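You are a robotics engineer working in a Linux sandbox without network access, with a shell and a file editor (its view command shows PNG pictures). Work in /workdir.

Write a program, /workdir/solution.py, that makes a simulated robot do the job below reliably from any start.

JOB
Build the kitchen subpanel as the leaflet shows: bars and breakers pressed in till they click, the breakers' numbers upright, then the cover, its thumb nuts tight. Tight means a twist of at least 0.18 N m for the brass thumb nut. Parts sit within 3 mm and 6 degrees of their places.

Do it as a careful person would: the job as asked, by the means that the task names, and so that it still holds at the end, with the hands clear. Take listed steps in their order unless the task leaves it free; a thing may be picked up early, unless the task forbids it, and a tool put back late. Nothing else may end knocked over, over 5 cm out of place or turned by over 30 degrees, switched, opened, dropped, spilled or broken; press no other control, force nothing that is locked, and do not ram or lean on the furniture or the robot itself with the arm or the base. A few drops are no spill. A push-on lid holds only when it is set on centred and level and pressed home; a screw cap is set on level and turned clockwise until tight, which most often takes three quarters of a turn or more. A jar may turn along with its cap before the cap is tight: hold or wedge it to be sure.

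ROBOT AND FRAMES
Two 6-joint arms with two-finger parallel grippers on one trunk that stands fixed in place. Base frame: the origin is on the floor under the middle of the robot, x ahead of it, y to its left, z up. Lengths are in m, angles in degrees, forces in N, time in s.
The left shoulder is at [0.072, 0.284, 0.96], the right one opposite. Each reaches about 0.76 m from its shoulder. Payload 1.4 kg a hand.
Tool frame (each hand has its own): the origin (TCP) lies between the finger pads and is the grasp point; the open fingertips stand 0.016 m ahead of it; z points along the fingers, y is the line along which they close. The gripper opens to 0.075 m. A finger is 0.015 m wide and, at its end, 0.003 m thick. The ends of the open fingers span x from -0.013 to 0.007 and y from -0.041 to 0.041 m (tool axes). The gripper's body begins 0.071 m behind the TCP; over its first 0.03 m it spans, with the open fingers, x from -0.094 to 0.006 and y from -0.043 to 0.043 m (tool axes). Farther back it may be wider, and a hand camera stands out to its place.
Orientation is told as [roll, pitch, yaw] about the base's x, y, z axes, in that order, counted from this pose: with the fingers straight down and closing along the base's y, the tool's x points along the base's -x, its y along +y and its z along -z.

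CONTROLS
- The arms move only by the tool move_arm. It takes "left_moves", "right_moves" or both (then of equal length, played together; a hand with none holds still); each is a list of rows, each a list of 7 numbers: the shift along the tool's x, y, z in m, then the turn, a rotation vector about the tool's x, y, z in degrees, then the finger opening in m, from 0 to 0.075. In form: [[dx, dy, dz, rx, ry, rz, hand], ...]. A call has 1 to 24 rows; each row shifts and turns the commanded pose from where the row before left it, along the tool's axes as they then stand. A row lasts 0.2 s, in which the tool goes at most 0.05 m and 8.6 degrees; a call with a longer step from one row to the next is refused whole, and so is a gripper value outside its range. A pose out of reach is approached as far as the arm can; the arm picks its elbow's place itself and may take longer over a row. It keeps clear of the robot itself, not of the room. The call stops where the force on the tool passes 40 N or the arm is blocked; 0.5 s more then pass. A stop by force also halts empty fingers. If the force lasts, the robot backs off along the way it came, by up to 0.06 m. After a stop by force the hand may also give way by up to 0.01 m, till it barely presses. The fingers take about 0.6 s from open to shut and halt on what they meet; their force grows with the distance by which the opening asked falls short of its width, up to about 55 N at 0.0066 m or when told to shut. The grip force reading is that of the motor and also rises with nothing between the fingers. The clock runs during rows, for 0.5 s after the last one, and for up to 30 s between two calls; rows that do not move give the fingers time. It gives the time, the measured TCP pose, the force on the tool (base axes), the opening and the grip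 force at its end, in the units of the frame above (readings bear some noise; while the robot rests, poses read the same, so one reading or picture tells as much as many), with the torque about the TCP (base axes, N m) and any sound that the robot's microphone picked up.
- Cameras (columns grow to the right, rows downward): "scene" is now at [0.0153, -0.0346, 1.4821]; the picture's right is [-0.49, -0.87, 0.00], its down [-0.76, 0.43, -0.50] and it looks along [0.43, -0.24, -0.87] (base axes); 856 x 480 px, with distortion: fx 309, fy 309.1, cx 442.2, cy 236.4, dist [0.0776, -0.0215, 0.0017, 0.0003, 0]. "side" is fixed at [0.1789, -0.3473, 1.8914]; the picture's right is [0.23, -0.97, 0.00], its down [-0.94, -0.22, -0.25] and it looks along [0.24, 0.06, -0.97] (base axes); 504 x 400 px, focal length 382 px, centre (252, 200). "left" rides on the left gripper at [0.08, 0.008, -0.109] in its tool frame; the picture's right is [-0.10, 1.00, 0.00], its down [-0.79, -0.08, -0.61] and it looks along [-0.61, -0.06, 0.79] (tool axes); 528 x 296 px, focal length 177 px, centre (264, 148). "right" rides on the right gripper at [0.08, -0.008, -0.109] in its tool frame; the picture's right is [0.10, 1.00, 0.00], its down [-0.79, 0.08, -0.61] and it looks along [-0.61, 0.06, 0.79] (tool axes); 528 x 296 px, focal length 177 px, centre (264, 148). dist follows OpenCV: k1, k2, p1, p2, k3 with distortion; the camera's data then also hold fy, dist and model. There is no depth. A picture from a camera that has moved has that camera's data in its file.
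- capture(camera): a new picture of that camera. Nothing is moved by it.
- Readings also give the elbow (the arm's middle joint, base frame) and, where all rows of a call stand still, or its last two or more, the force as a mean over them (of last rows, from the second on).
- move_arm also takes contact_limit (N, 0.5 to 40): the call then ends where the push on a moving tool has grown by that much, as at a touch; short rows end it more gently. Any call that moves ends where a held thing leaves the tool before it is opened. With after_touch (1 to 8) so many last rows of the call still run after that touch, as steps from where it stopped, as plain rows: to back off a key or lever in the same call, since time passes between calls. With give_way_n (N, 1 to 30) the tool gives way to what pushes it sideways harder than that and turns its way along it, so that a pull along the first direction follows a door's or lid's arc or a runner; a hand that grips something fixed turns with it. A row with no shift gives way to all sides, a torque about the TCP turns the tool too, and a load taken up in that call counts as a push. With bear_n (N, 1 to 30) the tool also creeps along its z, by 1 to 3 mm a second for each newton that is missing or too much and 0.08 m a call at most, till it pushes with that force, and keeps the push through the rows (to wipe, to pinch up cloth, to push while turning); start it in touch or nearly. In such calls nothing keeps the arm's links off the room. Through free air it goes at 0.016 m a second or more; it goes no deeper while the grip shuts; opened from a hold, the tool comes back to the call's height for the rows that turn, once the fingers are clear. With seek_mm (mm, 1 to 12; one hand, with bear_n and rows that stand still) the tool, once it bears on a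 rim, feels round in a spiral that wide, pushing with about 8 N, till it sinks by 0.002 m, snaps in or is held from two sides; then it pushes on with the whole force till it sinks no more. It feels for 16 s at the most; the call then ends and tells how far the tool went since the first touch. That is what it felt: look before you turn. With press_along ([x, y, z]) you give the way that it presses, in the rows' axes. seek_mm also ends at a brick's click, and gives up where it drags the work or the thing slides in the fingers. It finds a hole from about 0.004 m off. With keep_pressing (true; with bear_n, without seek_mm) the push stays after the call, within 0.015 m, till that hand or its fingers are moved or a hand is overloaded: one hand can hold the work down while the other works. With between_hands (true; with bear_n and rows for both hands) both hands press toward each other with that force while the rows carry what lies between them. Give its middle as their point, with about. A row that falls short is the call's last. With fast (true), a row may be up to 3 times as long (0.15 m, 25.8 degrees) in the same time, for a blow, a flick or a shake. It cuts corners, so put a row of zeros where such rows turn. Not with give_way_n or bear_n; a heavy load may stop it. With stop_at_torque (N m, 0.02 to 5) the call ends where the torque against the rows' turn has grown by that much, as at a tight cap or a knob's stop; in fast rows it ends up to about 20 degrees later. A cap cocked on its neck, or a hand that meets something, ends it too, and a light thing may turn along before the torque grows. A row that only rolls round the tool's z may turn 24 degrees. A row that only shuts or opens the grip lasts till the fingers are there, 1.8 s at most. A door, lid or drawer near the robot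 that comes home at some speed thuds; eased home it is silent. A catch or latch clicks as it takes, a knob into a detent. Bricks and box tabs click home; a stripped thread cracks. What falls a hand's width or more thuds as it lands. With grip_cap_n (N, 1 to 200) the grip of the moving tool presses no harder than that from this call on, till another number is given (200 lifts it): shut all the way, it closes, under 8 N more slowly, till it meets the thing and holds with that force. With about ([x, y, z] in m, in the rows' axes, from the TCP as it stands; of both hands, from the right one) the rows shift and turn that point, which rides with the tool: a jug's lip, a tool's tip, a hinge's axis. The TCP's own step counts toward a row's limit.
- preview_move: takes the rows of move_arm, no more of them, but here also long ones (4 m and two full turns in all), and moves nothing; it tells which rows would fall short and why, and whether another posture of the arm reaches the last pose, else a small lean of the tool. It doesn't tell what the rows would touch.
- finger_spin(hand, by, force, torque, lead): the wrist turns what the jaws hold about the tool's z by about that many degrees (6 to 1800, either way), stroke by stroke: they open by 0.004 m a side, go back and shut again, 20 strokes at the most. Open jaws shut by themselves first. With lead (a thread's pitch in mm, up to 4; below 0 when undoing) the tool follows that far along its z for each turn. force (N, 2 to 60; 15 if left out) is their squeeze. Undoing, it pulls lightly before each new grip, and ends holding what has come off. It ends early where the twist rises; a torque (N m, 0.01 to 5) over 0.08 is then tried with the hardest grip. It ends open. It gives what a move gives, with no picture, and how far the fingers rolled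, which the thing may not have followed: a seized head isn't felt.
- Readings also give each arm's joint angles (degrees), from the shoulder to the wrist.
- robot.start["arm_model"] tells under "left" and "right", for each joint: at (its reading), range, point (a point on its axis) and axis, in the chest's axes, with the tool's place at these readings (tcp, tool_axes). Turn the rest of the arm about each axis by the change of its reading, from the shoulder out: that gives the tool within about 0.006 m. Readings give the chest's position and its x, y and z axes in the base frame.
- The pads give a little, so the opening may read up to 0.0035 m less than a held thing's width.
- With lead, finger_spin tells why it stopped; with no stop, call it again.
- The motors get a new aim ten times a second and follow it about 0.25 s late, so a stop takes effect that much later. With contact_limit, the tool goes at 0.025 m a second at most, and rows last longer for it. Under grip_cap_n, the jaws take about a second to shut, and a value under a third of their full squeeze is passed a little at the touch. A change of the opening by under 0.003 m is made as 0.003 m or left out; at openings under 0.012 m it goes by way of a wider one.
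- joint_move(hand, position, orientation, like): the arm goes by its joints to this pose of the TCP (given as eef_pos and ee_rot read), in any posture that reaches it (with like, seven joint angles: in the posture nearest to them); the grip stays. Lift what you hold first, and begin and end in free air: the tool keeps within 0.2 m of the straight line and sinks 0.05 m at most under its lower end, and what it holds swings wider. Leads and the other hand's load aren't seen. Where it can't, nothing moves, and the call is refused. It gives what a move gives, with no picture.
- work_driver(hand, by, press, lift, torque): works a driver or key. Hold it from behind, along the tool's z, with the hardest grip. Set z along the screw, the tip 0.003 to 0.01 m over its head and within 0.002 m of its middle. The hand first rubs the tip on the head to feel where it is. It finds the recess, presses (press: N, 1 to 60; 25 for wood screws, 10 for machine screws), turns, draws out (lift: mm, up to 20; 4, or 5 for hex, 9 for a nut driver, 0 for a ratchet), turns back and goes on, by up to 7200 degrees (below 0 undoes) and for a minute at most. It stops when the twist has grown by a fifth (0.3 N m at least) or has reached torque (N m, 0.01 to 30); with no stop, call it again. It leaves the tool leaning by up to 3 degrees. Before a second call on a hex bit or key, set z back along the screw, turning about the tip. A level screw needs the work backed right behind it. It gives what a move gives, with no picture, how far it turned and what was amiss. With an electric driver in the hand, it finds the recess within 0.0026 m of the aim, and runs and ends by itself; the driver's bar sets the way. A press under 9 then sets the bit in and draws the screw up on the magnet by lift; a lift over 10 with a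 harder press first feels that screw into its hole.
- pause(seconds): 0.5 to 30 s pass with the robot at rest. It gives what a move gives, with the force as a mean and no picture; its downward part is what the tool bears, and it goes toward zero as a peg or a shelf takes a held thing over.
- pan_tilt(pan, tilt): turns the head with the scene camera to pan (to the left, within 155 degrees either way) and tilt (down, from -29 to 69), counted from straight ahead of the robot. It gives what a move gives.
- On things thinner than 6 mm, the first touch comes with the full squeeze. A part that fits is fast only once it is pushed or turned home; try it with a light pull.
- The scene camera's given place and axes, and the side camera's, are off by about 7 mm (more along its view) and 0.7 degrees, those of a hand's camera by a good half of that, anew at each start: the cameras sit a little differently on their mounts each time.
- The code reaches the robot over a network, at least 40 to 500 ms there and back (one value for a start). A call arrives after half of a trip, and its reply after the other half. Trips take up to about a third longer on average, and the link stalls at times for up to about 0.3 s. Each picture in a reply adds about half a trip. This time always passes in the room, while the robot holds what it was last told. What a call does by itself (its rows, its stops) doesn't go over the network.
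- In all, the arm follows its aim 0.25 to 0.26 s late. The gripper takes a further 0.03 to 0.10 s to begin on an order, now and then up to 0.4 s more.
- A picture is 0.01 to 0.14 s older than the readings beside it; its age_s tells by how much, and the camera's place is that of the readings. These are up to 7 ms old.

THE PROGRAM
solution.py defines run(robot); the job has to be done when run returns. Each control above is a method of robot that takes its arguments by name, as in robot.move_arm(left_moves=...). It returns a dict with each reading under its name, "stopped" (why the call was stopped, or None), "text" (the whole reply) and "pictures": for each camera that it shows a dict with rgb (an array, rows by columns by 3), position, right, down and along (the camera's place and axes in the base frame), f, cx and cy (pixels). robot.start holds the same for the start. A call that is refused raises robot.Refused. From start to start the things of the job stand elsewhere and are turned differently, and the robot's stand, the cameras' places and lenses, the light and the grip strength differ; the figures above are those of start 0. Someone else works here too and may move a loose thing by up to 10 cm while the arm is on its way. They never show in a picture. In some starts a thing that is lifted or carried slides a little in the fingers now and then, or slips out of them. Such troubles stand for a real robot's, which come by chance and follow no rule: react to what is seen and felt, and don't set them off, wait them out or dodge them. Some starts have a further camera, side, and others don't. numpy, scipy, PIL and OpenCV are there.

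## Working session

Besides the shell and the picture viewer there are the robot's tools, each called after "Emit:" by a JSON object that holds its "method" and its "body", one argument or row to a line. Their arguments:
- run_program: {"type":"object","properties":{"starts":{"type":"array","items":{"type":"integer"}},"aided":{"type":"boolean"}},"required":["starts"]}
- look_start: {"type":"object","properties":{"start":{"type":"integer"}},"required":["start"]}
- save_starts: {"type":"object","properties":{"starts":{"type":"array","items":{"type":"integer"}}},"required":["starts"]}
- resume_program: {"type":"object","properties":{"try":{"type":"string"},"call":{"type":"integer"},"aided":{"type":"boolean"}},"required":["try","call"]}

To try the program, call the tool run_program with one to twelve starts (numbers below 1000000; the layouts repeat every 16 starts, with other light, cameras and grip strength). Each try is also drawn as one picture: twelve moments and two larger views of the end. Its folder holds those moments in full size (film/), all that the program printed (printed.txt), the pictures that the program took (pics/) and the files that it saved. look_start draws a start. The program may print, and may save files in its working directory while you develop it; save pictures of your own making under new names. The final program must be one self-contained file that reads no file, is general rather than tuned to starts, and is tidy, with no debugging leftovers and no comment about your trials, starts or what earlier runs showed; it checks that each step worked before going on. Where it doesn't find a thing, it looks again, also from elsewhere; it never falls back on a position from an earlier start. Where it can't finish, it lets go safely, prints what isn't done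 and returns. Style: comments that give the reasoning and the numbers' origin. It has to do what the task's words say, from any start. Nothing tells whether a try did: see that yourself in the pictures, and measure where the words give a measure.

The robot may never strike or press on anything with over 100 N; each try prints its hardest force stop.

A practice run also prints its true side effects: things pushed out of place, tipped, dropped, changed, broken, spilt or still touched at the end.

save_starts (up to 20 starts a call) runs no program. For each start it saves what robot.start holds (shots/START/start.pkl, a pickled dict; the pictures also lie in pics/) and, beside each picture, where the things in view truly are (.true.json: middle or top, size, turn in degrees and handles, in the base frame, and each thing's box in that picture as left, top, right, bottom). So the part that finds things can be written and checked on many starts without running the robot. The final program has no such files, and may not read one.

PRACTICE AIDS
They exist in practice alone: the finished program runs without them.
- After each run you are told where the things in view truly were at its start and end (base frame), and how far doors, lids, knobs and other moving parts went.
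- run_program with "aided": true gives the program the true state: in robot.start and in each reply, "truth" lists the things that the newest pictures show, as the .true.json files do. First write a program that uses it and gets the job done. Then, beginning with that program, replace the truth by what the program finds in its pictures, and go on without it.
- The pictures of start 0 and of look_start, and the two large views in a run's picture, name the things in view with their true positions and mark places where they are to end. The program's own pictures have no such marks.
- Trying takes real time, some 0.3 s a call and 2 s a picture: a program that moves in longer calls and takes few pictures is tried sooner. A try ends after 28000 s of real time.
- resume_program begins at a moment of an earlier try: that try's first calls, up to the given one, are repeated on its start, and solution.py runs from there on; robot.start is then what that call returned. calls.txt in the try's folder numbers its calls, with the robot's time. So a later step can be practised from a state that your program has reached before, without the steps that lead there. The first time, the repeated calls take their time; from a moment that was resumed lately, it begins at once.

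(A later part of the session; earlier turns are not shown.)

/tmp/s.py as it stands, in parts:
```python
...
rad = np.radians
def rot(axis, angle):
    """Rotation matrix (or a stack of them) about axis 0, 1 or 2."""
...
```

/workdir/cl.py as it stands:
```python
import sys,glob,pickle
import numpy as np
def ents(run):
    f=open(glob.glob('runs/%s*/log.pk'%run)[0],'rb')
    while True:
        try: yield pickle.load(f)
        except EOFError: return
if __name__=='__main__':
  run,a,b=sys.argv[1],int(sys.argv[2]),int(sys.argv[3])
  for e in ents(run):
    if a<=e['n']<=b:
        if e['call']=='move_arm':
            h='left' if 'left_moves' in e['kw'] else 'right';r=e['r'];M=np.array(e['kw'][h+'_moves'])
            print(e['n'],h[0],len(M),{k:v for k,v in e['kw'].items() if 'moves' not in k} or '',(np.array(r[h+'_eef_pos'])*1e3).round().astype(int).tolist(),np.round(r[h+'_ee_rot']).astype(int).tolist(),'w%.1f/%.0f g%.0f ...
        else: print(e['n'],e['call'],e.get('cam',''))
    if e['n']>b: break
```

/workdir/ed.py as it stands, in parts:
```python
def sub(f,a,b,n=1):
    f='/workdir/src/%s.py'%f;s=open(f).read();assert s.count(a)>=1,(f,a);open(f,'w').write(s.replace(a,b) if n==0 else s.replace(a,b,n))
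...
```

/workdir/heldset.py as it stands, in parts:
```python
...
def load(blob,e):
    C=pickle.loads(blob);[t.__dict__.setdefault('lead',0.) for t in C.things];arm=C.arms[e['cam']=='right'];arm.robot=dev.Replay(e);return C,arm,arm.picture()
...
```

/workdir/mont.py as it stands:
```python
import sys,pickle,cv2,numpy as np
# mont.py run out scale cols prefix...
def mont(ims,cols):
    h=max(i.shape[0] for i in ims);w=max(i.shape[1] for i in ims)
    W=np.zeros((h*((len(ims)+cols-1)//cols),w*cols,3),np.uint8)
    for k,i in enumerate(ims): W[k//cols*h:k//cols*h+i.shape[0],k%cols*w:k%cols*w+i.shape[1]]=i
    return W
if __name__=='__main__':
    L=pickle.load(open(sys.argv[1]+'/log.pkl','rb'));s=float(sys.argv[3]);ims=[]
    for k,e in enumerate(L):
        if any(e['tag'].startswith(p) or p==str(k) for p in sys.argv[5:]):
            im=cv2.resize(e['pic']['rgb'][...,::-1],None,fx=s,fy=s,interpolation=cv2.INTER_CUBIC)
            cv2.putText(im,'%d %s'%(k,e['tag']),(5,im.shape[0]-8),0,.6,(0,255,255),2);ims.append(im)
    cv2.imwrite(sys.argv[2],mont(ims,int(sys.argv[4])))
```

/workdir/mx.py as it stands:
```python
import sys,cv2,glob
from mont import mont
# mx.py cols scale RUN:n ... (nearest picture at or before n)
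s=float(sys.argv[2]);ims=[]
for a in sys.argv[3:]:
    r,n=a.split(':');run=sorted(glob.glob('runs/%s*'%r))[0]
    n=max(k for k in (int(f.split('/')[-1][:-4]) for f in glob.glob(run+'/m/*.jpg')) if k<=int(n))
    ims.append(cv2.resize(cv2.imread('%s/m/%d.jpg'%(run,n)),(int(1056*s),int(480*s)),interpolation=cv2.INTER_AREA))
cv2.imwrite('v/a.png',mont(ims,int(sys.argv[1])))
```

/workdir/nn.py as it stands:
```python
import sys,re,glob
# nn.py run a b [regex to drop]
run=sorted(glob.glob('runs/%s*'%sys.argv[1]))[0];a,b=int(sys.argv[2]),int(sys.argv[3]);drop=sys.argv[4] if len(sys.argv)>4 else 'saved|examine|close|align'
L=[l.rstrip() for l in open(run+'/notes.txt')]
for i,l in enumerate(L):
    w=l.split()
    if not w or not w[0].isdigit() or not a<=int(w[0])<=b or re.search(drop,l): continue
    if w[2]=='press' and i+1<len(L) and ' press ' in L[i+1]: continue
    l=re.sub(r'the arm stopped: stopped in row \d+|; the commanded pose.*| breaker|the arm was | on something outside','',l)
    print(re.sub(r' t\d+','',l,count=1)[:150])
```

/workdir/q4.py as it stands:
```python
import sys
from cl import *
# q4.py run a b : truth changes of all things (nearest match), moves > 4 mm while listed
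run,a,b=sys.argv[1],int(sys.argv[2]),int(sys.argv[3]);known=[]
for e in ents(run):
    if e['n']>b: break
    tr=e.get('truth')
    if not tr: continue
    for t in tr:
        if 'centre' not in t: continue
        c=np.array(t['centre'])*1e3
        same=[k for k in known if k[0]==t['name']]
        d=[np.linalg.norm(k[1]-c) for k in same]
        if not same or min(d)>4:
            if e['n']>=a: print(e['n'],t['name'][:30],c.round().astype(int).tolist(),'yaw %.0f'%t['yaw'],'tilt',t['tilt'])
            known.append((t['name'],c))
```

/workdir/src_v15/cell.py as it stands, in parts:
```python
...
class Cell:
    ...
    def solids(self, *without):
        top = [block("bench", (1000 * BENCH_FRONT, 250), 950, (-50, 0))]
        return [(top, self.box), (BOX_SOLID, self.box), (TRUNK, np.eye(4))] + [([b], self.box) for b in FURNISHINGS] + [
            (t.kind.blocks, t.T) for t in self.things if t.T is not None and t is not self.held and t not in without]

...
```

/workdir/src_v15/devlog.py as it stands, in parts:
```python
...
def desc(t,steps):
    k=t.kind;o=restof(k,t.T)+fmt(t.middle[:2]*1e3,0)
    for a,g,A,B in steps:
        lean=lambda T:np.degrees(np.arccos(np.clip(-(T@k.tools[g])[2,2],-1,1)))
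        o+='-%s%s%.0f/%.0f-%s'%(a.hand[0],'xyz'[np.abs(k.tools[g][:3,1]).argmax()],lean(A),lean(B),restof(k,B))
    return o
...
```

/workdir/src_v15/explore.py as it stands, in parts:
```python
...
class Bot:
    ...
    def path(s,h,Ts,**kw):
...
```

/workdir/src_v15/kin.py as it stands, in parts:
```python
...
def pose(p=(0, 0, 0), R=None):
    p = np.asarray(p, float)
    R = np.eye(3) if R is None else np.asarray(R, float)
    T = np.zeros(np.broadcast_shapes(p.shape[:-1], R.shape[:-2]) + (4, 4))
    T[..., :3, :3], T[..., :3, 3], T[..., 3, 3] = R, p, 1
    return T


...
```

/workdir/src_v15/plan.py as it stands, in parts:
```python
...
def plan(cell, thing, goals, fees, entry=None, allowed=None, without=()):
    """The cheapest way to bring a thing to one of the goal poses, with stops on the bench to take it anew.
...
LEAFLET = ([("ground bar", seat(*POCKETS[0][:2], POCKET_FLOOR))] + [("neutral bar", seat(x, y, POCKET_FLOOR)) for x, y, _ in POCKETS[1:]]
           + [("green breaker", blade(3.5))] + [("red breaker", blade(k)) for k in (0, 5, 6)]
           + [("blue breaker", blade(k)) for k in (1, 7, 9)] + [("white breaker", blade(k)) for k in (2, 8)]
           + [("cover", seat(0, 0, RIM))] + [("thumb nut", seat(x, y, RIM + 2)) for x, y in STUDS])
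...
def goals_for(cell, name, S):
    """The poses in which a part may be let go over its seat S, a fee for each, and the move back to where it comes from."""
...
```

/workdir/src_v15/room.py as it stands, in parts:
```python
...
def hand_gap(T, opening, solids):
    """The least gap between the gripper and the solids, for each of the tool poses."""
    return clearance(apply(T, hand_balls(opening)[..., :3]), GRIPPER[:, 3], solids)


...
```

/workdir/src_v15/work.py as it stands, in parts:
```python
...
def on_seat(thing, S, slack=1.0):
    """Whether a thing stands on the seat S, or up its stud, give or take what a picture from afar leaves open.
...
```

```bash
cd /workdir && python nn.py 049_start158 1400 1711 'saved|examine|close|align|landed|drawn|fingertip' | cut -c1-170 | tail -42; python mx.py 2 0.6 049_start158:1348 049_start158:1392; python cl.py 049_start158 1315 1346 | cut -c1-150
```

```text
1570 10 white FAILED
1572 review 1 1.18 []
1572 NO MOVE white 2
1587 review 5 1.44 []
1587 find white True 4 [-192 -52 12 -88 -24 24]
1587 find white True 4 [5 57 19 -6 -1 -0]
1589 review 1 1.10 []
1589 NO MOVE white 2
1605 review 5 1.38 []
1605 find white True 4 [-193 -52 12 -88 -24 24]
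1605 find white True 4 [0 37 13 -25 9 2]
1607 review 1 1.12 []
1607 NO MOVE white 2
1623 review 5 1.44 []
1623 find white True 4 [-192 -52 12 -88 -24 24]
1623 find white True 4 [25 114 34 9 -98 96]
1625 review 1 1.12 []
1625 NO MOVE white 2
1641 review 5 1.42 []
1641 find white True 4 [-192 -52 12 31 -110 -110]
1641 find white True 4 [11 71 13 7 -8 1]
1643 review 1 1.11 []
1643 next white 11.5 2.3
1643 plan white U[605 125]-lx24/30-U-ry40/40-U
1648 grope white 1.00 True [10 63 19 -1 -6 -0] T[0.3 -0.4 -0.1]
1652 gripped [-0.8 2.0 1.0 -0.0 -0.5 0.1] w 39.2 of 40.0, open 60 [0 0 28]
1653 carry to 0 0.0
1656 watch [-1.0 4.0 29.0 0.4 -0.2 -0.2] held 0.66 [1.8 -0.2 0.2 0.0 1.4 -0.0]  1238 0.73 T[0.3 -0.2 -0.5]
1660 down [1.0 -1.3 0.8 -0.4 -0.2 0.1] [1.1 -1.1 0.4 -0.1 -0.1 -0.0] [1.7 -0.9 1.6 0.1 0.0 0.1]
1670 gripped [-0.5 0.1 0.9 0.3 -0.4 0.1] w 23.7 of 24.6, open 45 [0 0 16]
1671 carry to 0 6.1
1673 watch [15.4 8.8 59.2 3.1 -5.0 0.0] held 0.54 [0.6 0.0 0.3 0.2 0.7 -0.2]  1607 0.76 T[-1.4 -0.1 -0.5]
1679 watch [-2.2 1.9 -1.8 -0.2 -0.0 -0.1] held 0.59 [0.5 0.0 0.5 0.2 0.7 -0.1]  1843 0.78 T[-1.4 -0.1 0.0]
1682 watch [0.2 -0.2 -0.3 -0.7 -0.8 -0.4] held 0.56 [0.5 0.0 0.6 0.1 0.9 -0.1]  1785 0.77 T[-1.3 -0.3 -0.5]
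1685 edge down [1.5 1.4 1.1 -0.4 -1.1 -0.1]
1686 edge across [0.4 -2.4 -0.6 -0.4 -0.1 -0.2]
1687 between [-2.6 -3.8 -1.9 -0.2 0.9 -0.3]
1688 watch [-2.9 -0.5 31.9 1.0 0.8 0.1] held 0.51 [0.2 0.0 0.1 0.1 0.8 -0.1]  1947 0.73 T[-1.2 0.0 0.6]
1694 watch [-0.7 -0.2 -1.1 0.5 1.4 0.3] held 0.49 [-0.4 0.0 0.1 0.2 -0.8 -0.0]  1982 0.65 T[0.3 0.4 0.6]
1700 seated [2.3 0.4 0.4 0.1 -0.9 -0.0] [0.81 0.67 0.72 0.67] [0.76 0.63 0.74 0.57] True right lean 34 T[-1.8 -0.4 1.1]
1708 press 20.5 [10 -0 -62] [-0.2 -0.5] [20 18 21 21 21] None snap
1711 end 1 latched 11
1315 capture left
1316 l 1  [605, 113, 838] [-3, -28, 4] w24.1/0 g57 F [-8, 2, -2]  
1317 l 1  [605, 114, 837] [-3, -28, 4] w24.1/0 g56 F [-7, 1, -1]  
1318 l 2  [605, 114, 834] [-3, -28, 4] w24.1/0 g57 F [-2, 0, -1]  
1319 l 2  [606, 114, 832] [-3, -28, 4] w24.1/0 g57 F [0, 0, 1]  
1320 l 1  [606, 113, 827] [-3, -28, 4] w24.1/0 g57 F [0, -2, 1]  
1321 capture left
1322 l 6  [605, 113, 830] [-4, -32, 4] w24.1/0 g57 F [8, -3, -2]  
1323 l 4  [603, 114, 842] [-4, -32, 4] w24.1/0 g57 F [3, -2, -3]  
1324 l 2  [603, 113, 842] [-4, -32, 4] w24.1/0 g57 F [5, -2, -1]  
1325 l 3  [604, 113, 841] [-4, -33, 4] w24.1/0 g57 F [3, -1, 0]  
1326 l 3  [609, 114, 838] [-4, -34, 4] w24.1/0 g57 F [1, -1, 0]  
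1327 l 3  [608, 113, 832] [-4, -33, 4] w24.1/0 g57 F [-2, 0, 1]  
1328 capture left
1329 l 5  [607, 113, 834] [-4, -33, 4] w24.1/0 g57 F [6, -3, -2]  
1330 l 3  [602, 113, 839] [-4, -33, 4] w24.1/0 g57 F [7, -3, -2]  
1331 l 1  [602, 114, 839] [-4, -33, 4] w24.1/0 g56 F [5, -3, -2]  
1332 l 2  [603, 114, 839] [-4, -34, 4] w24.1/0 g57 F [4, -3, -1]  
1333 l 3  [607, 114, 840] [-4, -34, 4] w24.1/0 g57 F [-1, -1, 0]  
1334 l 3  [609, 114, 833] [-4, -35, 4] w24.1/0 g57 F [-1, -1, 0]  
1335 capture left
1336 l 5  [604, 113, 844] [-3, -32, 4] w24.1/0 g57 F [-7, 1, -2]  
1337 l 1  [604, 113, 844] [-3, -32, 4] w24.1/0 g57 F [-7, 2, -1]  
1338 l 2  [605, 114, 840] [-3, -32, 4] w24.1/0 g57 F [-5, 0, -1]  
1339 l 2  [608, 113, 834] [-3, -33, 4] w24.1/0 g57 F [1, -1, 0]  
1340 l 2  [607, 113, 829] [-4, -33, 4] w24.1/0 g57 F [4, -2, 1]  
1341 l 1  [607, 113, 829] [-4, -33, 4] w24.1/0 g57 F [2, -2, -1]  
1342 capture left
1343 l 1  [608, 113, 832] [-4, -33, 4] w24.1/0 g57 F [-12, 5, -1]  
1344 l 1  [611, 114, 834] [-4, -33, 4] w38.9/39 g0 F [-1, 0, -1]  
1345 l 5  [598, 112, 888] [-4, -34, 5] w38.9/39 g0 F [0, 1, -1]  
1346 l 1  [596, 112, 888] [-4, -34, 5] w17.8/18 g0 F [4, -1, -1]  
```

View /workdir/v/a.png

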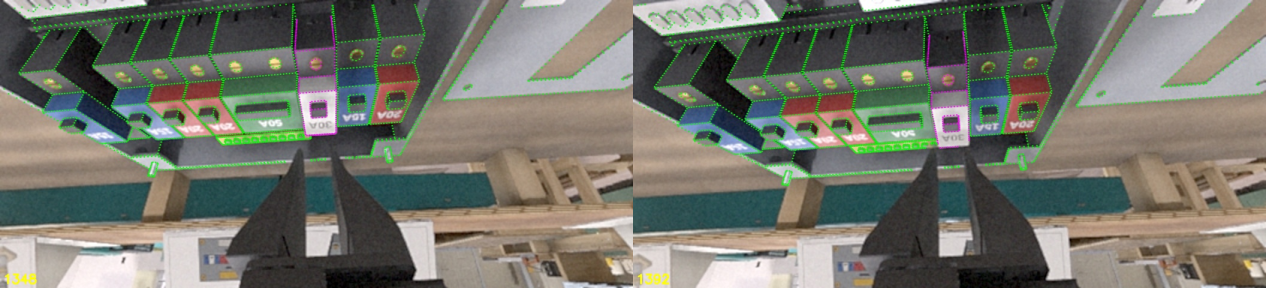

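```bash
cd /workdir && cat src/plan.py | sed -n 1,215p; cat tplan.py | head -30; ls runs/049_start158/c | sort -n | tr '\n' ' '
```

```text
from search import *

# Setting a thing down, the hand swings in by this much over its last 12 mm.
SWING = 0.004


def lookout(T):
    """Where the tool waits before it goes to the grasp T: its camera high enough to see the thing's foot from 30 degrees up."""
    height = np.clip(BENCH + 0.095 - T[..., 2, 3] - T[..., 2, :3] @ (EYE - (0, 0, 0.03)), 0.025, 0.085)
    return pose(np.multiply.outer(height, (0, 0, 1))) @ back(T, 0.03)


def squint(tools, solids):
    """A cost for a poor view while a part is fitted: from under 45 degrees up, errors along the line of sight hardly show."""
    rise = np.arcsin(tools[:, 2, :3] @ (EYE - PAD) / np.linalg.norm(EYE - PAD))
    return (np.maximum(rad(45) - rise, 0) / rad(12)) ** 2 + 12 * blind(up(tools, 0.01), up(tools, 0.01), solids[1:])


def blind(views, tools, solids):
    """Whether something stands between the camera, with the tool at each of the views, and the pads' place at the tool poses."""
    sight = np.linspace(apply(views, EYE[None])[:, 0], apply(tools, PAD[None])[:, 0], 24, axis=1)[:, 1:-2]
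    return clearance(sight, np.full(sight.shape[1], 0.003), solids, 0.001) < 0


def crowding(gap):
    """A cost for little room: none from 5 mm on, and no go under 1 mm, the arm's usual error."""
    return np.where(gap > 0.001, 3 * np.maximum(1 - gap / 0.005, 0) ** 2, np.inf)


def room_at(kind, poses, solids):
    """The gap between the solids and a part at each of these poses, all of one way to rest."""
    points = kind.footprint(kind.rest(poses[0]))
    return clearance(apply(poses, points), np.zeros(len(points)), solids[1:])


def stops_for(cell, thing, without=(), avoid=()):
    """Poses on the bench in which a thing may be put down, well apart and near enough to an arm, and a toll for each.

    avoid: points, each with the distance to keep from it."""
    kind, solids = thing.kind, cell.solids(thing, *without)
    grid = lattice((BENCH_FRONT + 0.06, -0.56, 0.012), (0.1, 0.44, 0.012), 0.012)[::2]
    P = apply(cell.box, grid)
    hulls = [([(np.min([b[0] for b in blocks], 0), np.max([b[1] for b in blocks], 0))], T) for blocks, T in solids[1:]]
    room = clearance(P[:, None], np.zeros(1), hulls, 0.2) - np.sort(kind.size)[1] / 2
    reach = np.min([np.linalg.norm(P[:, :2] - base[:2], axis=1) for base in BASE.values()], 0)
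    brink = np.maximum(BENCH_FRONT + 0.12 - grid[:, 0], 0)
    score = np.where((room > 0.004) & (reach < 0.56), np.minimum(room, 0.07) - 0.02 * np.abs(grid[:, 1]) - brink / 3, -np.inf)
    for point, radius in avoid:
        score[np.linalg.norm(P - point, axis=1) < radius] = -np.inf
    spots = foremost(pose(P * (1, 1, 0) + (0, 0, BENCH)), score, 18, 0.06).reshape(-1, 1, 4, 4)
    stops = [(spots @ pose(R=rot(2, rad(np.arange(0, 360, 30)))) @ T).reshape(-1, 4, 4) for T in kind.rests]
    gaps = np.concatenate([room_at(kind, poses, solids) if len(poses) else [] for poses in stops])
    tolls, stops = 0.6 * (1 - gaps / 0.03) + np.repeat(kind.fees, len(stops[0])), np.concatenate(stops)
    tolls += 15 * np.maximum(BENCH_FRONT + 0.12 - (inv(cell.box) @ stops)[:, 0, 3], 0)
    return stops[gaps > 0.007], tolls[gaps > 0.007]


def tightness(arms, tools, widths, solids, spare=0.0):
    """For each arm, the cost of the little room that it has at these grasps and on its way from them, with so much to spare."""
    openings = np.minimum(widths + 0.008, 0.075)
    gap = np.minimum(hand_gap(tools, openings, solids[1:]), hand_gap(lookout(tools), openings, solids) - 0.004) - spare
    gap = np.minimum(gap, hand_gap(tools, openings, solids[:1]) + 0.002)
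    # Shut on the thing, the fingers must not pinch a neighbour that stands in line with it.
    gap = np.minimum(gap, hand_gap(tools, widths - 0.006, solids[1:]) + 0.003)
    return [crowding(np.minimum(gap, clearance(link_balls(arm, arm.solve(tools)[0]), np.full(5, 0.04), solids)))
            + 0.2 * strain(*arm.solve(lookout(tools))) + 3 * blind(lookout(tools), tools, solids[1:]) for arm in arms]


def plan(cell, thing, goals, fees, entry=None, allowed=None, without=()):
    """The cheapest way to bring a thing to one of the goal poses, with stops on the bench to take it anew.

    entry: the move back from a goal to where a part that is fitted comes from. allowed: by arm, goal and grasp, which will do.
    Returns the cost and the steps, each (arm, grasp number, pose to take it at, pose to leave it at)."""
    kind, solids = thing.kind, cell.solids(thing, *without)
    stops, tolls = stops_for(cell, thing, without)
    starts = thing.T @ kind.turns
    poses, first, last = np.concatenate([starts, stops, goals]), len(starts), len(starts) + len(stops)
    usable = kind.clear[kind.rest(poses)]
    usable[:first] = True
    if entry is not None or allowed is not None:
        usable[last:] = kind.final if allowed is None else allowed.any(0)
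    cost, (p, g) = np.full((2,) + usable.shape, np.inf, np.float32), np.nonzero(usable)
    for a, arm in enumerate(cell.arms):
        tools = poses[p] @ kind.tools[g]
        cost[a, p, g] = strain(*arm.solve(tools)) + (kind.risks + thing.mishaps)[g] / 2 + 0.3 * (1 + tools[:, 2, 2])
        if entry is not None:
            fit = p >= last
            cost[a, p[fit], g[fit]] += strain(*arm.solve(entry @ tools[fit]), 0.5) / 2
    if allowed is not None:
        cost[:, last:][~allowed] = np.inf

    def check(p):
        """Adds what takes long to work out, and so is worked out only for poses that a plan wants."""
        g = np.nonzero(np.isfinite(cost[:, p]).any(0))[0]
        if len(g):
            tools = poses[p] @ kind.tools[g]
            cost[:, p, g] += tightness(cell.arms, tools, kind.widths[g], solids, -cell.daring if p < first else SWING * (p < last))
            if entry is not None and p >= last:
                cost[:, p, g] += squint(tools, solids)

    checked = set()
    while True:
        # What it costs from each pose on, by going back from the goals; each pick costs 1.5.
        togo = [np.r_[np.full(last, np.inf), fees].astype(np.float32)]
        for _ in range(4):
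            held = (cost + togo[-1][:, None]).min(1, keepdims=True)
            togo.append(np.r_[((cost + held).min((0, 2)) + 1.5)[:last] + np.r_[np.zeros(first), tolls], fees].astype(np.float32))
        p, steps = togo[-1][:first].argmin(), []
        total, wanted = togo[-1][p], {p}
        if not np.isfinite(total):
            return total, None
        while p < last:
            ahead = cost + togo[-2 - len(steps)][:, None]
            a, g = np.unravel_index((cost[:, p] + ahead.min(1)).argmin(), cost[:, p].shape)
            order = np.argsort(ahead[a, :, g])[:6]
            steps.append((cell.arms[a], g, poses[p], poses[order[0]]))
            p = order[0]
            wanted |= {p} if p in checked else set(order)
        if wanted <= checked:
            return total, steps
        for p in (wanted | set(range(first)) | set(range(last, len(poses))[:24])) - checked:
            check(p)
            checked.add(p)


def detour(cell, arm, goal):
    """Postures by way of which the held thing gets to the joint angles goal over a side wall of the box, not over its front.

    The bench ends 0.15 m before the box, so what falls on the front wall tumbles to the floor."""
    start, middle, balls = arm.joints(), apply(inv(cell.grasp), cell.held.kind.middle), cell.balls(arm)
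    a, b = (apply(inv(cell.box) @ arm.place(joints), middle) for joints in (start, goal))
    if (a[0] < -0.1) == (b[0] < -0.1) or abs(a[1] + (b[1] - a[1]) * (-0.1 - a[0]) / (b[0] - a[0])) > 0.19:
        return []
    for y in sorted((0.215, -0.215), key=lambda y: abs(y - a[1]) + abs(y - b[1])):
        vias = []
        for share, x in zip((0.3, 0.7), (-0.165, -0.02)[::1 if a[0] < b[0] else -1]):
            place, joints = apply(cell.box, (x, y, 0)), start + share * (goal - start)
            joints[0] = np.arctan2(*(place - BASE[arm.hand])[1::-1])
            tools = pose(place - apply(arm.place(joints), middle) + np.outer(np.arange(0.04, 0.2, 0.01), (0, 0, 1))) @ arm.place(joints)
            joints, spare = arm.solve(tools)
            vias += list(joints[(strain(joints, spare) < 2) & (clearance(apply(tools, balls[:, :3]), balls[:, 3], cell.solids()) > 0.025)][:1])
        if len(vias) == 2:
            return vias
    return []


def drag_hand(cell, points, solids):
    """The cost, the arm, the poses of its shut gripper and the point of that which best follow these points on top of a thing."""
    yaws, leans, rolls = rad(np.mgrid[-45:46:15, 0:71:7, -110:111:22].reshape(3, -1))
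    options = []
    for arm in cell.arms:
        R = rot(2, np.arctan2(*(points.mean(0) - BASE[arm.hand])[1::-1]) + yaws) @ rot(1, -leans) @ rot(2, rolls) @ DOWN
        low = FINGERS[((R @ FINGERS[:, :3].T)[:, 2] - FINGERS[:, 3]).argmin(1)]
        tips = low[:, :3] - low[:, 3:4] * R[:, 2]
        tools = pose(points[:, None] - (R @ tips[..., None])[..., 0], R)
        cost = strain(*arm.solve(tools)).max(0) + strain(*arm.solve(lookout(tools[0]))) / 4 + leans / 2 + 200 * np.maximum(0.014 - tips[:, 2], 0)
        # With the camera's side down, the fingers touch with a smooth edge.
        cost += 6 * np.maximum(-R[:, 2, 0] - 0.25, 0)
        for some in np.array_split(np.argsort(cost)[:min(np.isfinite(cost).sum(), 240)], 6):
            if len(some):
                costs = cost[some] + crowding(hand_gap(up(tools[:, some], 0.005).reshape(-1, 4, 4), 0.0, solids).reshape(-1, len(some)).min(0))
                k = some[costs.argmin()]
                options.append((costs.min(), arm, tools[:, k], tips[k]))
                if costs.min() <= cost[some[-1]]:
                    break
    return min(options, key=lambda option: option[0], default=(np.inf,))


def pulls(kind, T, solids):
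    """What straight pulls with a fingertip on top can do to a part that rests at T: (pose after, start, end) for each.

    The part follows the finger like a trailer. How fast it swings round was measured on a breaker."""
    rest = kind.rests[kind.rest(T)]
    half, middle = np.abs(rest[:3, :3]) @ kind.size / 2, apply(rest, kind.middle)
    flat, starts = np.array([(0, 0, 0), (1, 0, 0), (-1, 0, 0), (0, 1, 0), (0, -1, 0)]) * 0.0055, []
    lo, hi = np.sort(apply(rest, [b[:2] for b in kind.blocks]), 1).transpose(1, 0, 2)
    for spot in (middle + half * 0.7 * np.mgrid[-1:2, -1:2, 0:1].reshape(3, -1).T) * (1, 1, 0):
        tops = [(hi[:, 2] * ((lo <= p) & (p <= hi))[:, :2].all(1)).max() for p in spot + flat]
        if np.ptp(tops) < 0.001 < tops[0]:
            starts.append(apply(T @ inv(rest), spot + (0, 0, tops[0])))
    angles = rad(np.arange(0, 360, 30))
    steps = np.tile(0.015 * np.c_[np.cos(angles), np.sin(angles), 0 * angles], (len(starts), 1))
    starts = np.repeat(np.reshape(starts, (-1, 3)), len(angles), 0)
    poses, ends, found = np.tile(T, (len(starts), 1, 1)), starts, []
    least = min(room_at(kind, T[None], solids)[0] - 0.0005, 0.005)
    for k in range(12):
        if len(poses):
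            lever = (ends - apply(poses, kind.centre[None])[:, 0]) * (1, 1, 0)
            turn = np.cross(lever, steps)[:, 2] / (1.2 * half[:2] @ half[:2] + (lever ** 2).sum(1))
            poses, ends = pose(ends + steps, rot(2, turn)) @ pose(-ends) @ poses, ends + steps
            free = (room_at(kind, poses, solids) > least) & (apply(inv(solids[0][1]), ends)[:, 0] > BENCH_FRONT + 0.05)
            poses, starts, ends, steps = poses[free], starts[free], ends[free], steps[free]
            # A pull of one step would be lost in the arm's give.
            found += zip(poses, starts, ends) if k else []
    return found


def effort(cell, thing, T, solids):
    """The cost of the easiest grasp on a thing that rests at T."""
    kind = thing.kind
    g = kind.clear[kind.rest(T)]
    tools = (T @ kind.turns[::len(kind.turns) // 8 + 1, None] @ kind.tools[g]).reshape(-1, 4, 4)
    widths, risks = (np.resize(v[g], len(tools)) for v in (kind.widths, kind.risks + thing.mishaps))
    costs = np.array([strain(*arm.solve(tools)) + risks for arm in cell.arms])
    some = np.nonzero(costs.min(0) < 4)[0]
    return (costs[:, some] + tightness(cell.arms, tools[some], widths[some], solids)).min() if len(some) else np.inf


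def plan_pull(cell, thing, without, most):
    """The first of up to three pulls that bring a thing to where it is easy to take, if they cost less than most."""
    kind, solids, rng = thing.kind, cell.solids(thing, *without), np.random.default_rng(int(cell.arm.reply["t"]))

    def hand_cost(T, start, end):
        return drag_hand(cell, np.linspace(start, end, 3), solids)[0]

import sys,time,os;os.environ['OPENBLAS_NUM_THREADS']='1';sys.path[:0]=['/workdir/src']
import dev,pickle
from work import *
import work
def load(s):
    C=pickle.load(open(f'data/{s}.det','rb'))
    for a in C.arms: a.bias[:]=0;a.fix=np.eye(4)
    for t in C.things: t.mishaps=0.;t.strayed=False;t.pulled=0
    C.phantoms=[];C.arm=C.arms[0]
    return C
if __name__=='__main__':
 work.note=(lambda *a,**k:print("  ",*a)) if os.environ.get("V") else lambda *a,**k:None
 lo,hi=map(int,sys.argv[1].split(':'))
 for s in (sys.argv[2:]):
    C=load(s);t0=time.time();out=[];n=0
    for k,(name,S) in enumerate(LEAFLET[:hi]):
        S=C.box@S
        for it in range(12):
            cand=[t for t in C.things if t.name==name and not t.home and t.T is not None]
            if not cand: break
            t=cand[0]
            if k<lo: break
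            m=choose(C,name,S)
            if m is None: out.append('NONE %s %s %s'%(name,restof(t.kind,t.T),fmt(apply(inv(C.box),t.middle)[:2]*1e3,0)));break
            u=m.args[1];work.note(m.func.__name__,u.name,restof(u.kind,u.T),fmt(apply(inv(C.box),u.middle)[:2]*1e3,0),desc(u,m.args[2]) if m.func is transfer else '')
            if m.func is drag: out.append('pull %s%s'%(u.name,fmt((m.args[4]-m.args[3])[:2]*1e3,0)));u.T=m.args[2];u.pulled+=1
            elif m.args[3] is None: out.append('clear %s for %s'%(u.name,name));u.T=m.args[2][0][3];n+=1
            else: t=u;n+=len(m.args[2]);break
        if cand: t.T,t.home=S,True
    print(s,'%.0fs'%(time.time()-t0),n,out,flush=True)
42.cell 63.cell 84.cell 204.cell 217.cell 267.cell 279.cell 345.cell 357.cell 382.cell 446.cell 472.cell 508.cell 533.cell 564.cell 602.cell 612.cell 679.cell 693.cell 745.cell 758.cell 835.cell 846.cell 870.cell 946.cell 958.cell 1045.cell 1059.cell 1100.cell 1116.cell 1134.cell 1149.cell 1231.cell 1246.cell 1283.cell 1345.cell 1360.cell 1373.cell 1387.cell 1403.cell 1420.cell 1436.cell 1450.cell 1464.cell 1480.cell 1495.cell 1511.cell 1525.cell 1539.cell 1553.cell 1570.cell 1587.cell 1605.cell 1623.cell 1641.cell 1697.cell 1710.cell 1711.cell 
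```

```bash
cd /workdir && cat tres.py | head -30; cat > t30.py <<'E'
import sys,os,time;os.environ['OPENBLAS_NUM_THREADS']='1';sys.path[:0]=['/workdir/src']
import pickle
from work import *
import work
def ld(run,n):
    C=pickle.load(open('runs/%s/c/%d.cell'%(run,n),'rb'));return C
if __name__=='__main__':
  for n in (1387,1420,1570):
    C=ld('049_start158',n);S=C.box@LEAFLET[10][1]
    t=[t for t in C.things if t.name=='white breaker' and not t.home and not t.resting][0]
    print(n,fmt(six(inv(S)@t.T)),on_seat(t,S),on_seat(t,S,2.5))
    for d in (0,0.001,0.002,0.003,0.004):
        C.daring=d;c,steps=plan(C,t,*goals_for(C,t.name,S));print(d,c,steps and desc(t,steps))
E
python t30.py; cat src/grips.py
```

```text
from tplan import *
import types,faulthandler,glob
P_=sys.modules['plan'];t0=time.time()
P_.note=work.note=lambda *a,**k:print("  %.0fs"%(time.time()-t0),*a,flush=True)
def cellat(run,n):
    C=pickle.load(open(glob.glob('runs/%s*/c/%s.cell'%(run,n))[0],'rb'));return C
if __name__=='__main__':
    faulthandler.dump_traceback_later(int(sys.argv[4]) if len(sys.argv)>4 else 100,exit=True)
    C=cellat(sys.argv[1],sys.argv[2]);name,S=LEAFLET[int(sys.argv[3])]
    m=choose(C,name,C.box@S)
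    if m: u=m.args[1];print('%.0fs'%(time.time()-t0),m.func.__name__,u.name,restof(u.kind,u.T),fmt(apply(inv(C.box),u.middle)[:2]*1e3,0),desc(u,m.args[2]) if m.func is transfer else fmt((m.args[4]-m.args[3])[:2]*1e3,0))
    else: print(None,time.time()-t0)
1387 [0.0 0.0 0.0 0.0 0.0 0.0] True True
0 inf None
0.001 inf None
0.002 inf None
0.003 inf None
0.004 inf None
1420 [0.0 0.0 0.0 0.0 0.0 0.0] True True
0 inf None
0.001 inf None
0.002 inf None
0.003 inf None
0.004 inf None
1570 [0.0 0.0 0.0 0.0 0.0 0.0] True True
0 inf None
0.001 inf None
0.002 inf None
0.003 inf None
0.004 inf None
from room import *

FINGERS = GRIPPER[(GRIPPER[:, 4] != 0) & (GRIPPER[:, 2] > 0)]


def grips(axis, width, bites, risk=0.0, fitting=False, step=10):
    """Grasps that close along one of a part's axes with the pads at the bites (mm), from all round that axis.

    Each is (tool pose in the part's frame, width, risk, whether the part may be fitted with it).
    For fitting, a bite's height is that of the fingers' lowest point, since that is what must clear the neighbours."""
    y, first = np.eye(3)[axis], -np.eye(3)[0 if axis == 2 else 2]
    turns = [np.c_[np.cross(s * y, z), s * y, z] for z in rot(axis, rad(np.arange(0, 360, step))) @ first for s in (1, -1)]
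    tools = [pose(np.array(bite) / 1000 - R @ PAD, R) for bite in bites for R in turns]
    if fitting:
        tools = [up(T, -(((FINGERS[:, :3] - PAD) @ T[2, :3]) - FINGERS[:, 3]).min()) for T in tools if T[2, 2] < -0.45]
    return [(T, width / 1000, risk, fitting) for T in tools]


class Kind:
    """A kind of part: its shape, the ways it rests on the bench, and the ways to hold it."""

    def __init__(self, blocks, rests, grasps, alike=1, step=0.002):
        self.shape = Shape(blocks, step)
        self.blocks = [b for b in blocks if np.prod(b[1] - b[0]) > 5e-7]  # for collisions: without labels and screws
        low, high = np.min([b[0] for b in self.blocks], 0), np.max([b[1] for b in self.blocks], 0)
        self.middle, self.size = (low + high) / 2, high - low
        self.rests = np.array([pose((0, 0, np.abs(R[2]) @ self.size / 2) - R @ self.middle, R) for R, _ in rests])
        self.fees = np.array([fee for _, fee in rests])
        self.turns = pose((0, 0, 0), rot(2, np.arange(alike) * 2 * np.pi / alike))
        tools, widths, risks, final = (np.array(v) for v in zip(*grasps))
        # With the jaws 2.5 mm off the part's faces, all else of the part has to be 2 mm from the gripper.
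        keep = hand_gap(tools, widths + 0.005, [(self.blocks, np.eye(4))]) > 0.002
        clear = np.array([self.above_bench(T, tools, widths) for T in self.rests])
        keep &= clear.any(0)
        self.tools, self.widths, self.risks, self.final, self.clear = tools[keep], widths[keep], risks[keep], final[keep], clear[:, keep]
        self.outline = np.unique(np.concatenate([lattice(lo, hi, 0.015) for lo, hi, *_ in self.blocks]).round(3), axis=0)
        self.centre = np.average([(lo + hi) / 2 for lo, hi, *_ in self.blocks], 0, [np.prod(hi - lo) for lo, hi, *_ in self.blocks])

    def rest(self, T):
        """The number of the way to rest that a pose (or each of several) comes nearest to."""
        return (T[..., 2, :3] @ self.rests[:, 2, :3].T).argmax(-1)

    def resting(self, T):
        """Whether it lies flat on the bench at this pose."""
        return np.abs((T - up(self.rests[self.rest(T)], BENCH))[2] / (1, 1, 1, 0.04)).max() < 0.03

    def alike(self, poses, T):
        """Which of the poses face the same way as T, to 50 degrees."""
        return np.einsum("nij,kij->nk", poses[:, :3, :3], (T @ self.turns)[:, :3, :3]).max(1) > 1 + 2 * np.cos(rad(50))

    def footprint(self, rest):
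        """Points, in the part's frame, that cover what it stands over when it rests so, 8 mm above the bench."""
        P = apply(self.rests[rest], np.concatenate([lattice(lo, hi, 0.018) for lo, hi, *_ in self.blocks]))
        return apply(inv(self.rests[rest]), np.unique((P * (1, 1, 0) + (0, 0, 0.008)).round(3), axis=0))

    @staticmethod
    def above_bench(T, tools, widths):
        """Which grasps of a part resting at T point downward and keep the gripper off the bench."""
        tools = T @ tools
        return ((apply(tools, hand_balls(widths)[..., :3])[..., 2] - GRIPPER[:, 3]).min(1) > 0.0015) & (tools[:, 2, 2] < -0.2)


# Ways to rest, each with the planner's fee for putting a part down so (infinite: it is only found so).
UPRIGHT = [(np.eye(3), 0.0)]
ON_SIDE = [(rot(0, rad(a)), 0.0) for a in (90, -90)]


def breaker(paint, poles):
    width, sides = poles * PITCH - 0.8, (0,) if poles == 1 else (-13, 0, 13)
    # Fitted by the number's half of the nose, shallow enough that the neighbours stop the fingers only 10 mm short.
    grasps = grips(1, width, [(7, 0, 51.5)], 0, True) + grips(1, width, [(x, 0, 32) for x in (-25, 25)], 0.2, step=15)
    grasps += grips(0, 40, [(0, y, 55) for y in sides], 0.1)
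    grasps += grips(2, 45, [(x, y, 22.5) for x in (-31, 31) for y in sides], 0.2)
    return Kind(breaker_blocks(paint, poles), UPRIGHT + ON_SIDE + [(rot(1, rad(a)), 0.2) for a in (90, -90)], grasps)


def bar(paint, screw, half):
    grasps = [g for y in (0, 0.45, -0.45) + (0.8, -0.8) * (half > 36) for g in grips(0, 14, [(0, y * half, 12)], abs(y), True)]
    grasps += grips(0, 14, [(0, s * half / 2, 12) for s in (-1, 1)], 0.1)
    grasps += grips(2, 24, [(x, s * 0.6 * half, 12) for x in (-2.5, 2.5) for s in (-1, 0, 1)], 0.1)
    if half < 36:
        grasps += grips(1, 2 * half, [(x, 0, 14) for x in (-2.5, 2.5)], 0.8, step=5)
    rests = UPRIGHT + [(rot(1, rad(a)), 0.0) for a in (90, -90)] + [(rot(0, rad(a)), 0.5) for a in (90, -90)]
    return Kind(bar_blocks(paint, screw, half), rests, grasps, 2)


KINDS = {"ground bar": bar("brass", "green", 50), "neutral bar": bar("tin", "tin", 35), "green breaker": breaker("green", 2),
         **{paint + " breaker": breaker(paint, 1) for paint in ("red", "blue", "white")},
         "cover": Kind(cover_blocks(), UPRIGHT, grips(0, 11, [(x, 0, 5) for x in (-40, 40)], 0, True, 5), step=0.004),
         "thumb nut": Kind(nut_blocks(), UPRIGHT + [(rot(1, rad(a)), fee) for a, fee in ((90, 2.0), (-90, 2.0), (180, np.inf))],
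                           grips(1, 26, [(0, 0, 3.5)], 0, True, 5) + grips(1, 26, [(0, 0, z) for z in (4.5, 10)], 0.5), 24, 0.0015)}
```

```bash
cd /workdir && cp -r src src_v15b 2>/dev/null; cat ed.py; cat > e63.py <<'E'
from ed import *
sub('plan','''    gap = np.minimum(gap, hand_gap(tools, widths - 0.006, solids[1:]) + 0.003)''','''    gap = np.minimum(gap, hand_gap(tools, widths - 0.006, solids[1:]) + 0.003 - min(spare, 0))''')
E
python e63.py; cat > t31.py <<'E'
from t30 import *
import glob
C=ld('049_start158',1387);S=C.box@LEAFLET[10][1]
t=[t for t in C.things if t.name=='white breaker' and not t.home and not t.resting][0]
for P in (S,S@pose((.0135,0,.0035),rot(1,rad(-8))),S@pose((-.0135,0,.0035),rot(1,rad(8))),S@pose((-.019,0,.0035),rot(1,rad(4)))):
    t.T=P
    for d in (0,0.001,0.002,0.003,0.004):
        C.daring=d;c,steps=plan(C,t,*goals_for(C,t.name,S));print(d,'%.1f'%c,steps and desc(t,steps),end=' | ')
    print()
E
python t31.py; cat src/hand.py | head -40
```

```text
def sub(f,a,b,n=1):
    f='/workdir/src/%s.py'%f;s=open(f).read();assert s.count(a)>=1,(f,a);open(f,'w').write(s.replace(a,b) if n==0 else s.replace(a,b,n))
def cut(f,a,b,new):
    f='/workdir/src/%s.py'%f;s=open(f).read();i=s.index(a);j=s.index(b,i) if b else len(s);open(f,'w').write(s[:i]+new+s[j:])
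0 inf None | 0.001 15.1 U[599 122]-lx60/60-U-ly30/30-U | 0.002 14.3 U[599 122]-lx60/60-U-ly30/30-U | 0.003 13.7 U[599 122]-lx60/60-U-ly30/30-U | 0.004 13.3 U[599 122]-lx60/60-U-ly30/30-U | 
0 10.0 U[608 122]-lx31/30-U-ly30/30-U | 0.001 9.4 U[608 122]-lx31/30-U-ly30/30-U | 0.002 9.0 U[608 122]-lx31/30-U-ly30/30-U | 0.003 8.7 U[608 122]-lx41/40-U-ly30/30-U | 0.004 8.5 U[608 122]-lx41/40-U-ly30/30-U | 
0 inf None | 0.001 inf None | 0.002 inf None | 0.003 inf None | 0.004 inf None | 
0 inf None | 0.001 inf None | 0.002 inf None | 0.003 inf None | 0.004 14.3 U[583 122]-lx60/60-U-ly30/30-U | 
from edges import *

# A finger from tip to root: z, its x span and its thickness (tool axes, m), measured in pictures of the gripper.
FINGER = np.array([(16, -6, 5.5, 2.6), (5, -15.5, 6, 4.4), (-10, -29, 6, 7.8), (-25, -42, 6, 12.8), (-45, -62, 6, 22),
                   (-58, -80, 6, 29), (-72, -94, 6, 29)]) / 1000
# A finger's outline as its own camera sees it: up the inner edge, over the tip, down the outer edge (x, y from the pad, z).
OUTLINE = np.array([(-42.2, 1.8, -25), (-28.7, 0.8, -10), (-15.4, 0, 5), (-5.8, 0, 15), (4.4, 0.2, 16), (5.5, 2.5, 15.5),
                    (5.6, 4.3, 6), (4.6, 7.3, -8), (5.8, 12.6, -25)]) / 1000
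EYE = np.array([0.08, 0, -0.109])  # about where a hand's camera sits


def mount(hand):
    """The hand camera's nominal pose in the tool frame."""
    s = 1 if hand == "right" else -1
    u, _, v = np.linalg.svd([[0.0975 * s, -0.787, -0.6093], [0.9952, 0.077 * s, 0.0597 * s], [0, -0.612, 0.7908]])
    return pose(EYE - (0, 0.008 * s, 0), u @ v)


def hide_gripper(cam, to_tool, width):
    """Marks the pixels that the gripper covers in its own camera's picture."""
    mask, back = np.zeros((cam.h, cam.w), np.uint8), inv(to_tool)
    solids = [[(x, y, z) for x in (-0.094, 0.006) for y in (-0.045, 0.045) for z in (-0.068, -0.1)],
              [(x, y, z) for x in (-0.094, 0.006) for y in (-width / 2 - 0.029, 0.047 - width / 2) for z in (-0.058, -0.072)]]
    for side in (-1, 1):
        rings = [[(x, side * (width / 2 + y), z) for x in (x0, x1) for y in (0, thick)] for z, x0, x1, thick in FINGER]
        solids += [a + b for a, b in zip(rings, rings[1:])]
    for corners in solids:
        cv2.fillConvexPoly(mask, cv2.convexHull(cam.pixels(apply(back, corners)).round().astype(np.int32)), 1)
    mask[235:] = 1
    cam.hidden = cv2.dilate(mask, np.ones((5, 5), np.uint8)).astype(np.float32)


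def true_mount(hand, cams, width):
    """The camera's true pose in the tool frame. The fingers are what stays put and dark over its pictures."""
    grey = np.sort([cam.rgb.mean(2, dtype=np.float32) for cam in cams], 0)[len(cams) // 2:].mean(0)
    along = np.array([np.linspace(a, b, 11) for a, b in zip(OUTLINE, OUTLINE[1:])]) + (0, width / 2, 0)
    P, ahead = along[:, 1::2].reshape(-1, 3), along[:, 2::2].reshape(-1, 3)
    P, tangent = np.r_[P, P * (1, -1, 1)], np.r_[ahead - P, (P - ahead) * (1, -1, 1)] * 0.01
    nominal, x, spread = mount(hand), np.zeros(6), np.array([0.004] * 3 + [0.003] * 3)
```

```bash
cd /workdir && python nn.py 049_start147 228 425 'saved|align|landed|fingertip' | cut -c1-180 | head -64; python q4.py 049_start147 228 700 | cut -c1-150 | head -30
```

```text
230 review 1 1.22 []
230 next neutral bar 6.3 0.1
230 plan neutral bar S[372 -1]-lz30/60-E-lx40/50-U-rx10/11-U
235 examine neutral bar [1.46 0.85 0.85 1.64 0.85 1.64 1.46 1.64 1.47] [0.83 0.66 0.66 0.75 0.66 0.75 0.83 0.75 0.83] [1618] 6 True [0 0 -0 0 0 0] lea
235 close located 916 0.70 [0.8 1.1 -0.5] [-0.1 -0.2 0.1]
239 gripped [0.9 -0.7 0.9 0.1 0.3 -0.1] w 23.0 of 24.0, open 44 [0 0 20]
240 carry to 0 0.0
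243 watch [-1.2 3.3 29.5 0.9 1.1 0.2] held 0.87 [1.7 -0.1 0.7 -0.1 0.0 0.1]  649 0.44 T[-0.6 -0.4 0.3]
247 down [-1.2 -2.2 -0.5 -0.4 -0.3 -0.5] [-1.6 -2.1 -1.1 -0.2 -0.2 -0.6] [-1.0 -2.5 -0.3 -0.3 -0.4 -0.6]
252 examine neutral bar [1.36 1.37 0.52] [0.64 0.66 0.26] [427] 1 True [-1 0 -2 0 2 0] lead 0.25
252 close located 1388 0.73 [-1.8 -1.1 -1.6] [0.0 -0.0 -0.1]
256 gripped [0.2 0.4 0.6 -0.0 0.1 -0.2] w 13.2 of 14.0, open 34 [0 0 32]
257 carry to 0 0.0
260 watch [-4.2 3.1 25.2 1.3 0.8 0.1] held 0.97 [0.6 0.1 0.3 0.0 -0.9 0.1]  108 0.36 T[-2.7 0.5 -1.2]
265 down [-0.1 -1.3 1.8 -0.3 -0.1 -0.4] [0.4 -0.5 1.1 -0.2 -0.1 -0.4] [0.7 -1.4 2.3 -0.5 -0.2 -0.4]
272 examine neutral bar [1.48 0.49 0.52 0.56 0.49 1.48 0.52 1.48 0.49] [0.83 0.35 0.32 0.27 0.35 0.83 0.31 0.83 0.36] [941] 5 True [2 2 0 0 0 -0] lead
272 close located 1519 0.74 [1.8 1.0 -1.5] [0.1 0.0 -0.1]
277 gripped [0.1 0.2 1.4 0.2 -0.0 0.1] w 12.9 of 14.0, open 34 [0 0 20]
278 carry to 3 0.1
279 SETBACK neutral bar stopped in row 10 (right hand): the held thing left the tool
287 review 3 0.77 []
287 grope neutral bar 0.55 False [-104 -188 45 -118 47 -4] T[-16.2 -14.3 -25.6]
287 find neutral bar False 8 [-92 -172 35 -77 -55 55]
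302 review 8 0.74 []
302 find neutral bar True 4 [-117 -194 0 0 0 -38]
304 review 1 -0.06 []
304 next neutral bar 2.1 0.0
304 plan neutral bar U[427 -299]-rx10/11-U
307 examine neutral bar [0.45 0.57 -0.38 -0.54 0.57 -0.15 0.05 0.07 -0.07 -0.51 -0.68 -0.89 -0.63 -0.08 -0.18] [0.41 0.32 0.06 0.07 0.31 0.28 0.21 0.1
307 close located 196 0.72 [-0.4 0.9 -1.5] [0.2 0.4 -0.4]
311 gripped [-0.9 0.7 0.6 -0.1 -0.0 -0.2] w 13.2 of 14.0, open 34 [0 0 20]
312 carry to 2 0.1
314 watch [7.7 3.8 4.4 1.8 -1.9 0.4] held 0.26 [-6.3 -0.0 -18.6 0.2 0.8 -0.0] slid 1588 0.64 T[-1.5 1.6 20.2]
317 watch [-2.7 12.7 17.8 1.5 0.1 0.4] held 0.21 [1.4 -0.0 1.3 0.0 2.1 0.1]  1715 0.61 T[0.5 -12.0 -1.3]
320 watch [0.8 -1.0 0.2 -2.2 0.1 -0.6] held 0.17 [1.9 0.0 1.4 0.0 -0.1 -0.1]  1723 0.63 T[0.0 -12.0 -0.7]
323 watch [0.0 -0.9 -0.4 -0.9 1.0 -0.2] held 0.18 [1.9 -0.0 1.4 0.0 -0.1 -0.0]  1723 0.61 T[-0.4 -11.8 -1.1]
330 worked [1.5 -5.4 -0.6 -1.7]
331 watch [0.1 -13.7 4.5 -1.0 1.3 -0.5] held 0.30 [-0.2 0.0 -0.2 0.0 0.5 -0.0]  1696 0.59 T[-0.4 -0.5 1.1]
334 watch [-1.4 -10.0 -2.9 -1.3 0.3 0.2] held 0.20 [0.6 0.3 0.2 -0.1 -0.5 0.4]  1570 0.60 T[0.3 9.2 0.4]
337 watch [-0.6 0.4 1.0 0.1 0.4 0.3] held 0.13 [0.5 0.2 0.2 0.1 -0.6 0.1]  1540 0.59 T[-0.5 8.9 0.5]
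344 worked [12.7 5.3 12.6 10.6]
345 watch [0.5 11.6 3.9 2.1 0.2 1.4] held 0.14 [0.4 0.3 0.1 0.0 -0.3 0.3]  1431 0.58 T[-0.7 9.8 1.7]
351 watch [0.5 -9.1 1.1 2.3 -0.2 0.6] held 0.32 [-1.1 0.5 -0.7 0.2 1.5 0.9]  1521 0.61 T[-0.5 19.9 2.4]
356 watch [0.5 -9.2 1.4 -0.8 -0.1 -0.6] held 0.32 [-0.3 0.5 -0.3 0.2 0.5 1.3]  1435 0.62 T[0.5 30.2 1.1]
360 watch [-0.6 -8.0 -0.7 -0.2 0.6 -1.2] held 0.21 [0.5 0.3 0.1 0.1 1.5 0.7]  1448 0.60 T[0.5 29.1 0.2]
367 worked [20.4 8.1 19.7 18.3]
368 watch [1.1 20.7 4.3 2.6 -0.1 0.7] held 0.25 [0.2 0.4 -0.0 0.3 0.4 0.7]  1226 0.58 T[-0.4 28.9 2.2]
369 SETBACK neutral bar the bar doesn't find its pocket
371 carry to 36 4.9
374 watch [11.3 14.9 46.5 -0.0 -0.2 -0.8] held 0.24 [2.8 -0.0 1.7 0.0 -2.2 -0.0]  0 0.00 T[8.8 13.5 -9.5]
378 down [7.7 -4.8 19.4 -0.8 -1.8 -0.1] [8.6 -3.7 18.7 -0.2 -2.1 -0.3] [8.9 -3.8 19.9 -0.3 -2.4 -0.3]
378 carry to 48 4.8
380 watch [4.7 7.1 25.2 1.2 -1.3 0.0] held 0.12 [1.1 0.1 0.7 0.0 0.1 0.1]  636 0.64 T[2.8 4.5 -6.2]
387 down [-0.7 -2.0 0.2 -0.4 0.8 -0.6] [-0.3 -3.4 -0.1 -0.5 0.9 -0.8] [-0.0 -3.5 0.1 -0.5 1.1 -0.8]
391 review 1 1.25 []
391 next neutral bar 2.4 0.2
391 plan neutral bar U[382 -252]-rx10/11-U
394 examine neutral bar [0.36 0.64 -0.05 -0.11 -0.17 -0.01 0.06 -0.31 -0.37] [0.22 0.23 0.27 0.10 0.23 0.20 0.16 0.07 0.07] [999] 1 False [2 10 0 0 0 
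394 examine neutral bar [0.36 0.12 0.35 0.64 -0.17 -0.01 0.15 -0.04] [0.22 0.12 0.20 0.23 0.23 0.20 0.21 0.24] [1001] 3 False [2 10 0 0 0 177] lead 0.
394 grope neutral bar 0.47 False [-159 -147 35 85 -17 -31] T[9.6 18.0 -23.5]
400 review 3 0.71 []
400 grope neutral bar 0.59 False [-158 -140 31 -18 -80 133] T[7.0 10.3 -24.1]
400 grope neutral bar -0.69 False [-127 -102 31 62 -18 -39] T[-22.1 -28.9 -24.4]
400 find neutral bar False 8 [-116 -125 35 -76 -58 58]
243 short neutral bar [482, 93, 795] yaw 146 tilt 89
252 short neutral bar [483, 86, 765] yaw 178 tilt 90
260 short neutral bar [382, -240, 766] yaw -61 tilt 1
272 short neutral bar [390, -242, 742] yaw -61 tilt 0
283 short neutral bar [434, -294, 742] yaw 52 tilt 180
314 short neutral bar [486, -37, 791] yaw 90 tilt 174
317 short neutral bar [482, -39, 795] yaw 90 tilt 175
320 short neutral bar [485, -52, 778] yaw 89 tilt 175
331 short neutral bar [480, -56, 772] yaw 89 tilt 177
334 short neutral bar [483, -40, 776] yaw 90 tilt 175
337 short neutral bar [483, -30, 780] yaw 90 tilt 175
345 short neutral bar [480, -21, 772] yaw 91 tilt 175
356 short neutral bar [485, -18, 781] yaw 88 tilt 175
368 short neutral bar [481, 7, 773] yaw 90 tilt 175
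374 short neutral bar [409, -584, 779] yaw 58 tilt 158
380 short neutral bar [396, -232, 761] yaw 59 tilt 158
391 short neutral bar [394, -239, 742] yaw 59 tilt 180
465 short neutral bar [486, -35, 797] yaw 90 tilt 173
473 short neutral bar [482, -52, 775] yaw 90 tilt 176
500 short neutral bar [479, -16, 772] yaw 90 tilt 175
506 short neutral bar [483, -11, 776] yaw 89 tilt 175
514 short neutral bar [477, -3, 772] yaw 89 tilt 176
520 short neutral bar [405, -582, 791] yaw 59 tilt 174
529 short neutral bar [408, -595, 742] yaw 59 tilt 180
545 short neutral bar [490, -43, 788] yaw -90 tilt 177
548 short neutral bar [485, -42, 801] yaw -90 tilt 177
565 short neutral bar [473, -39, 774] yaw -90 tilt 176
568 short neutral bar [487, -40, 780] yaw -90 tilt 177
583 short neutral bar [487, -31, 773] yaw -89 tilt 178
585 short neutral bar [484, -38, 787] yaw -89 tilt 179
```

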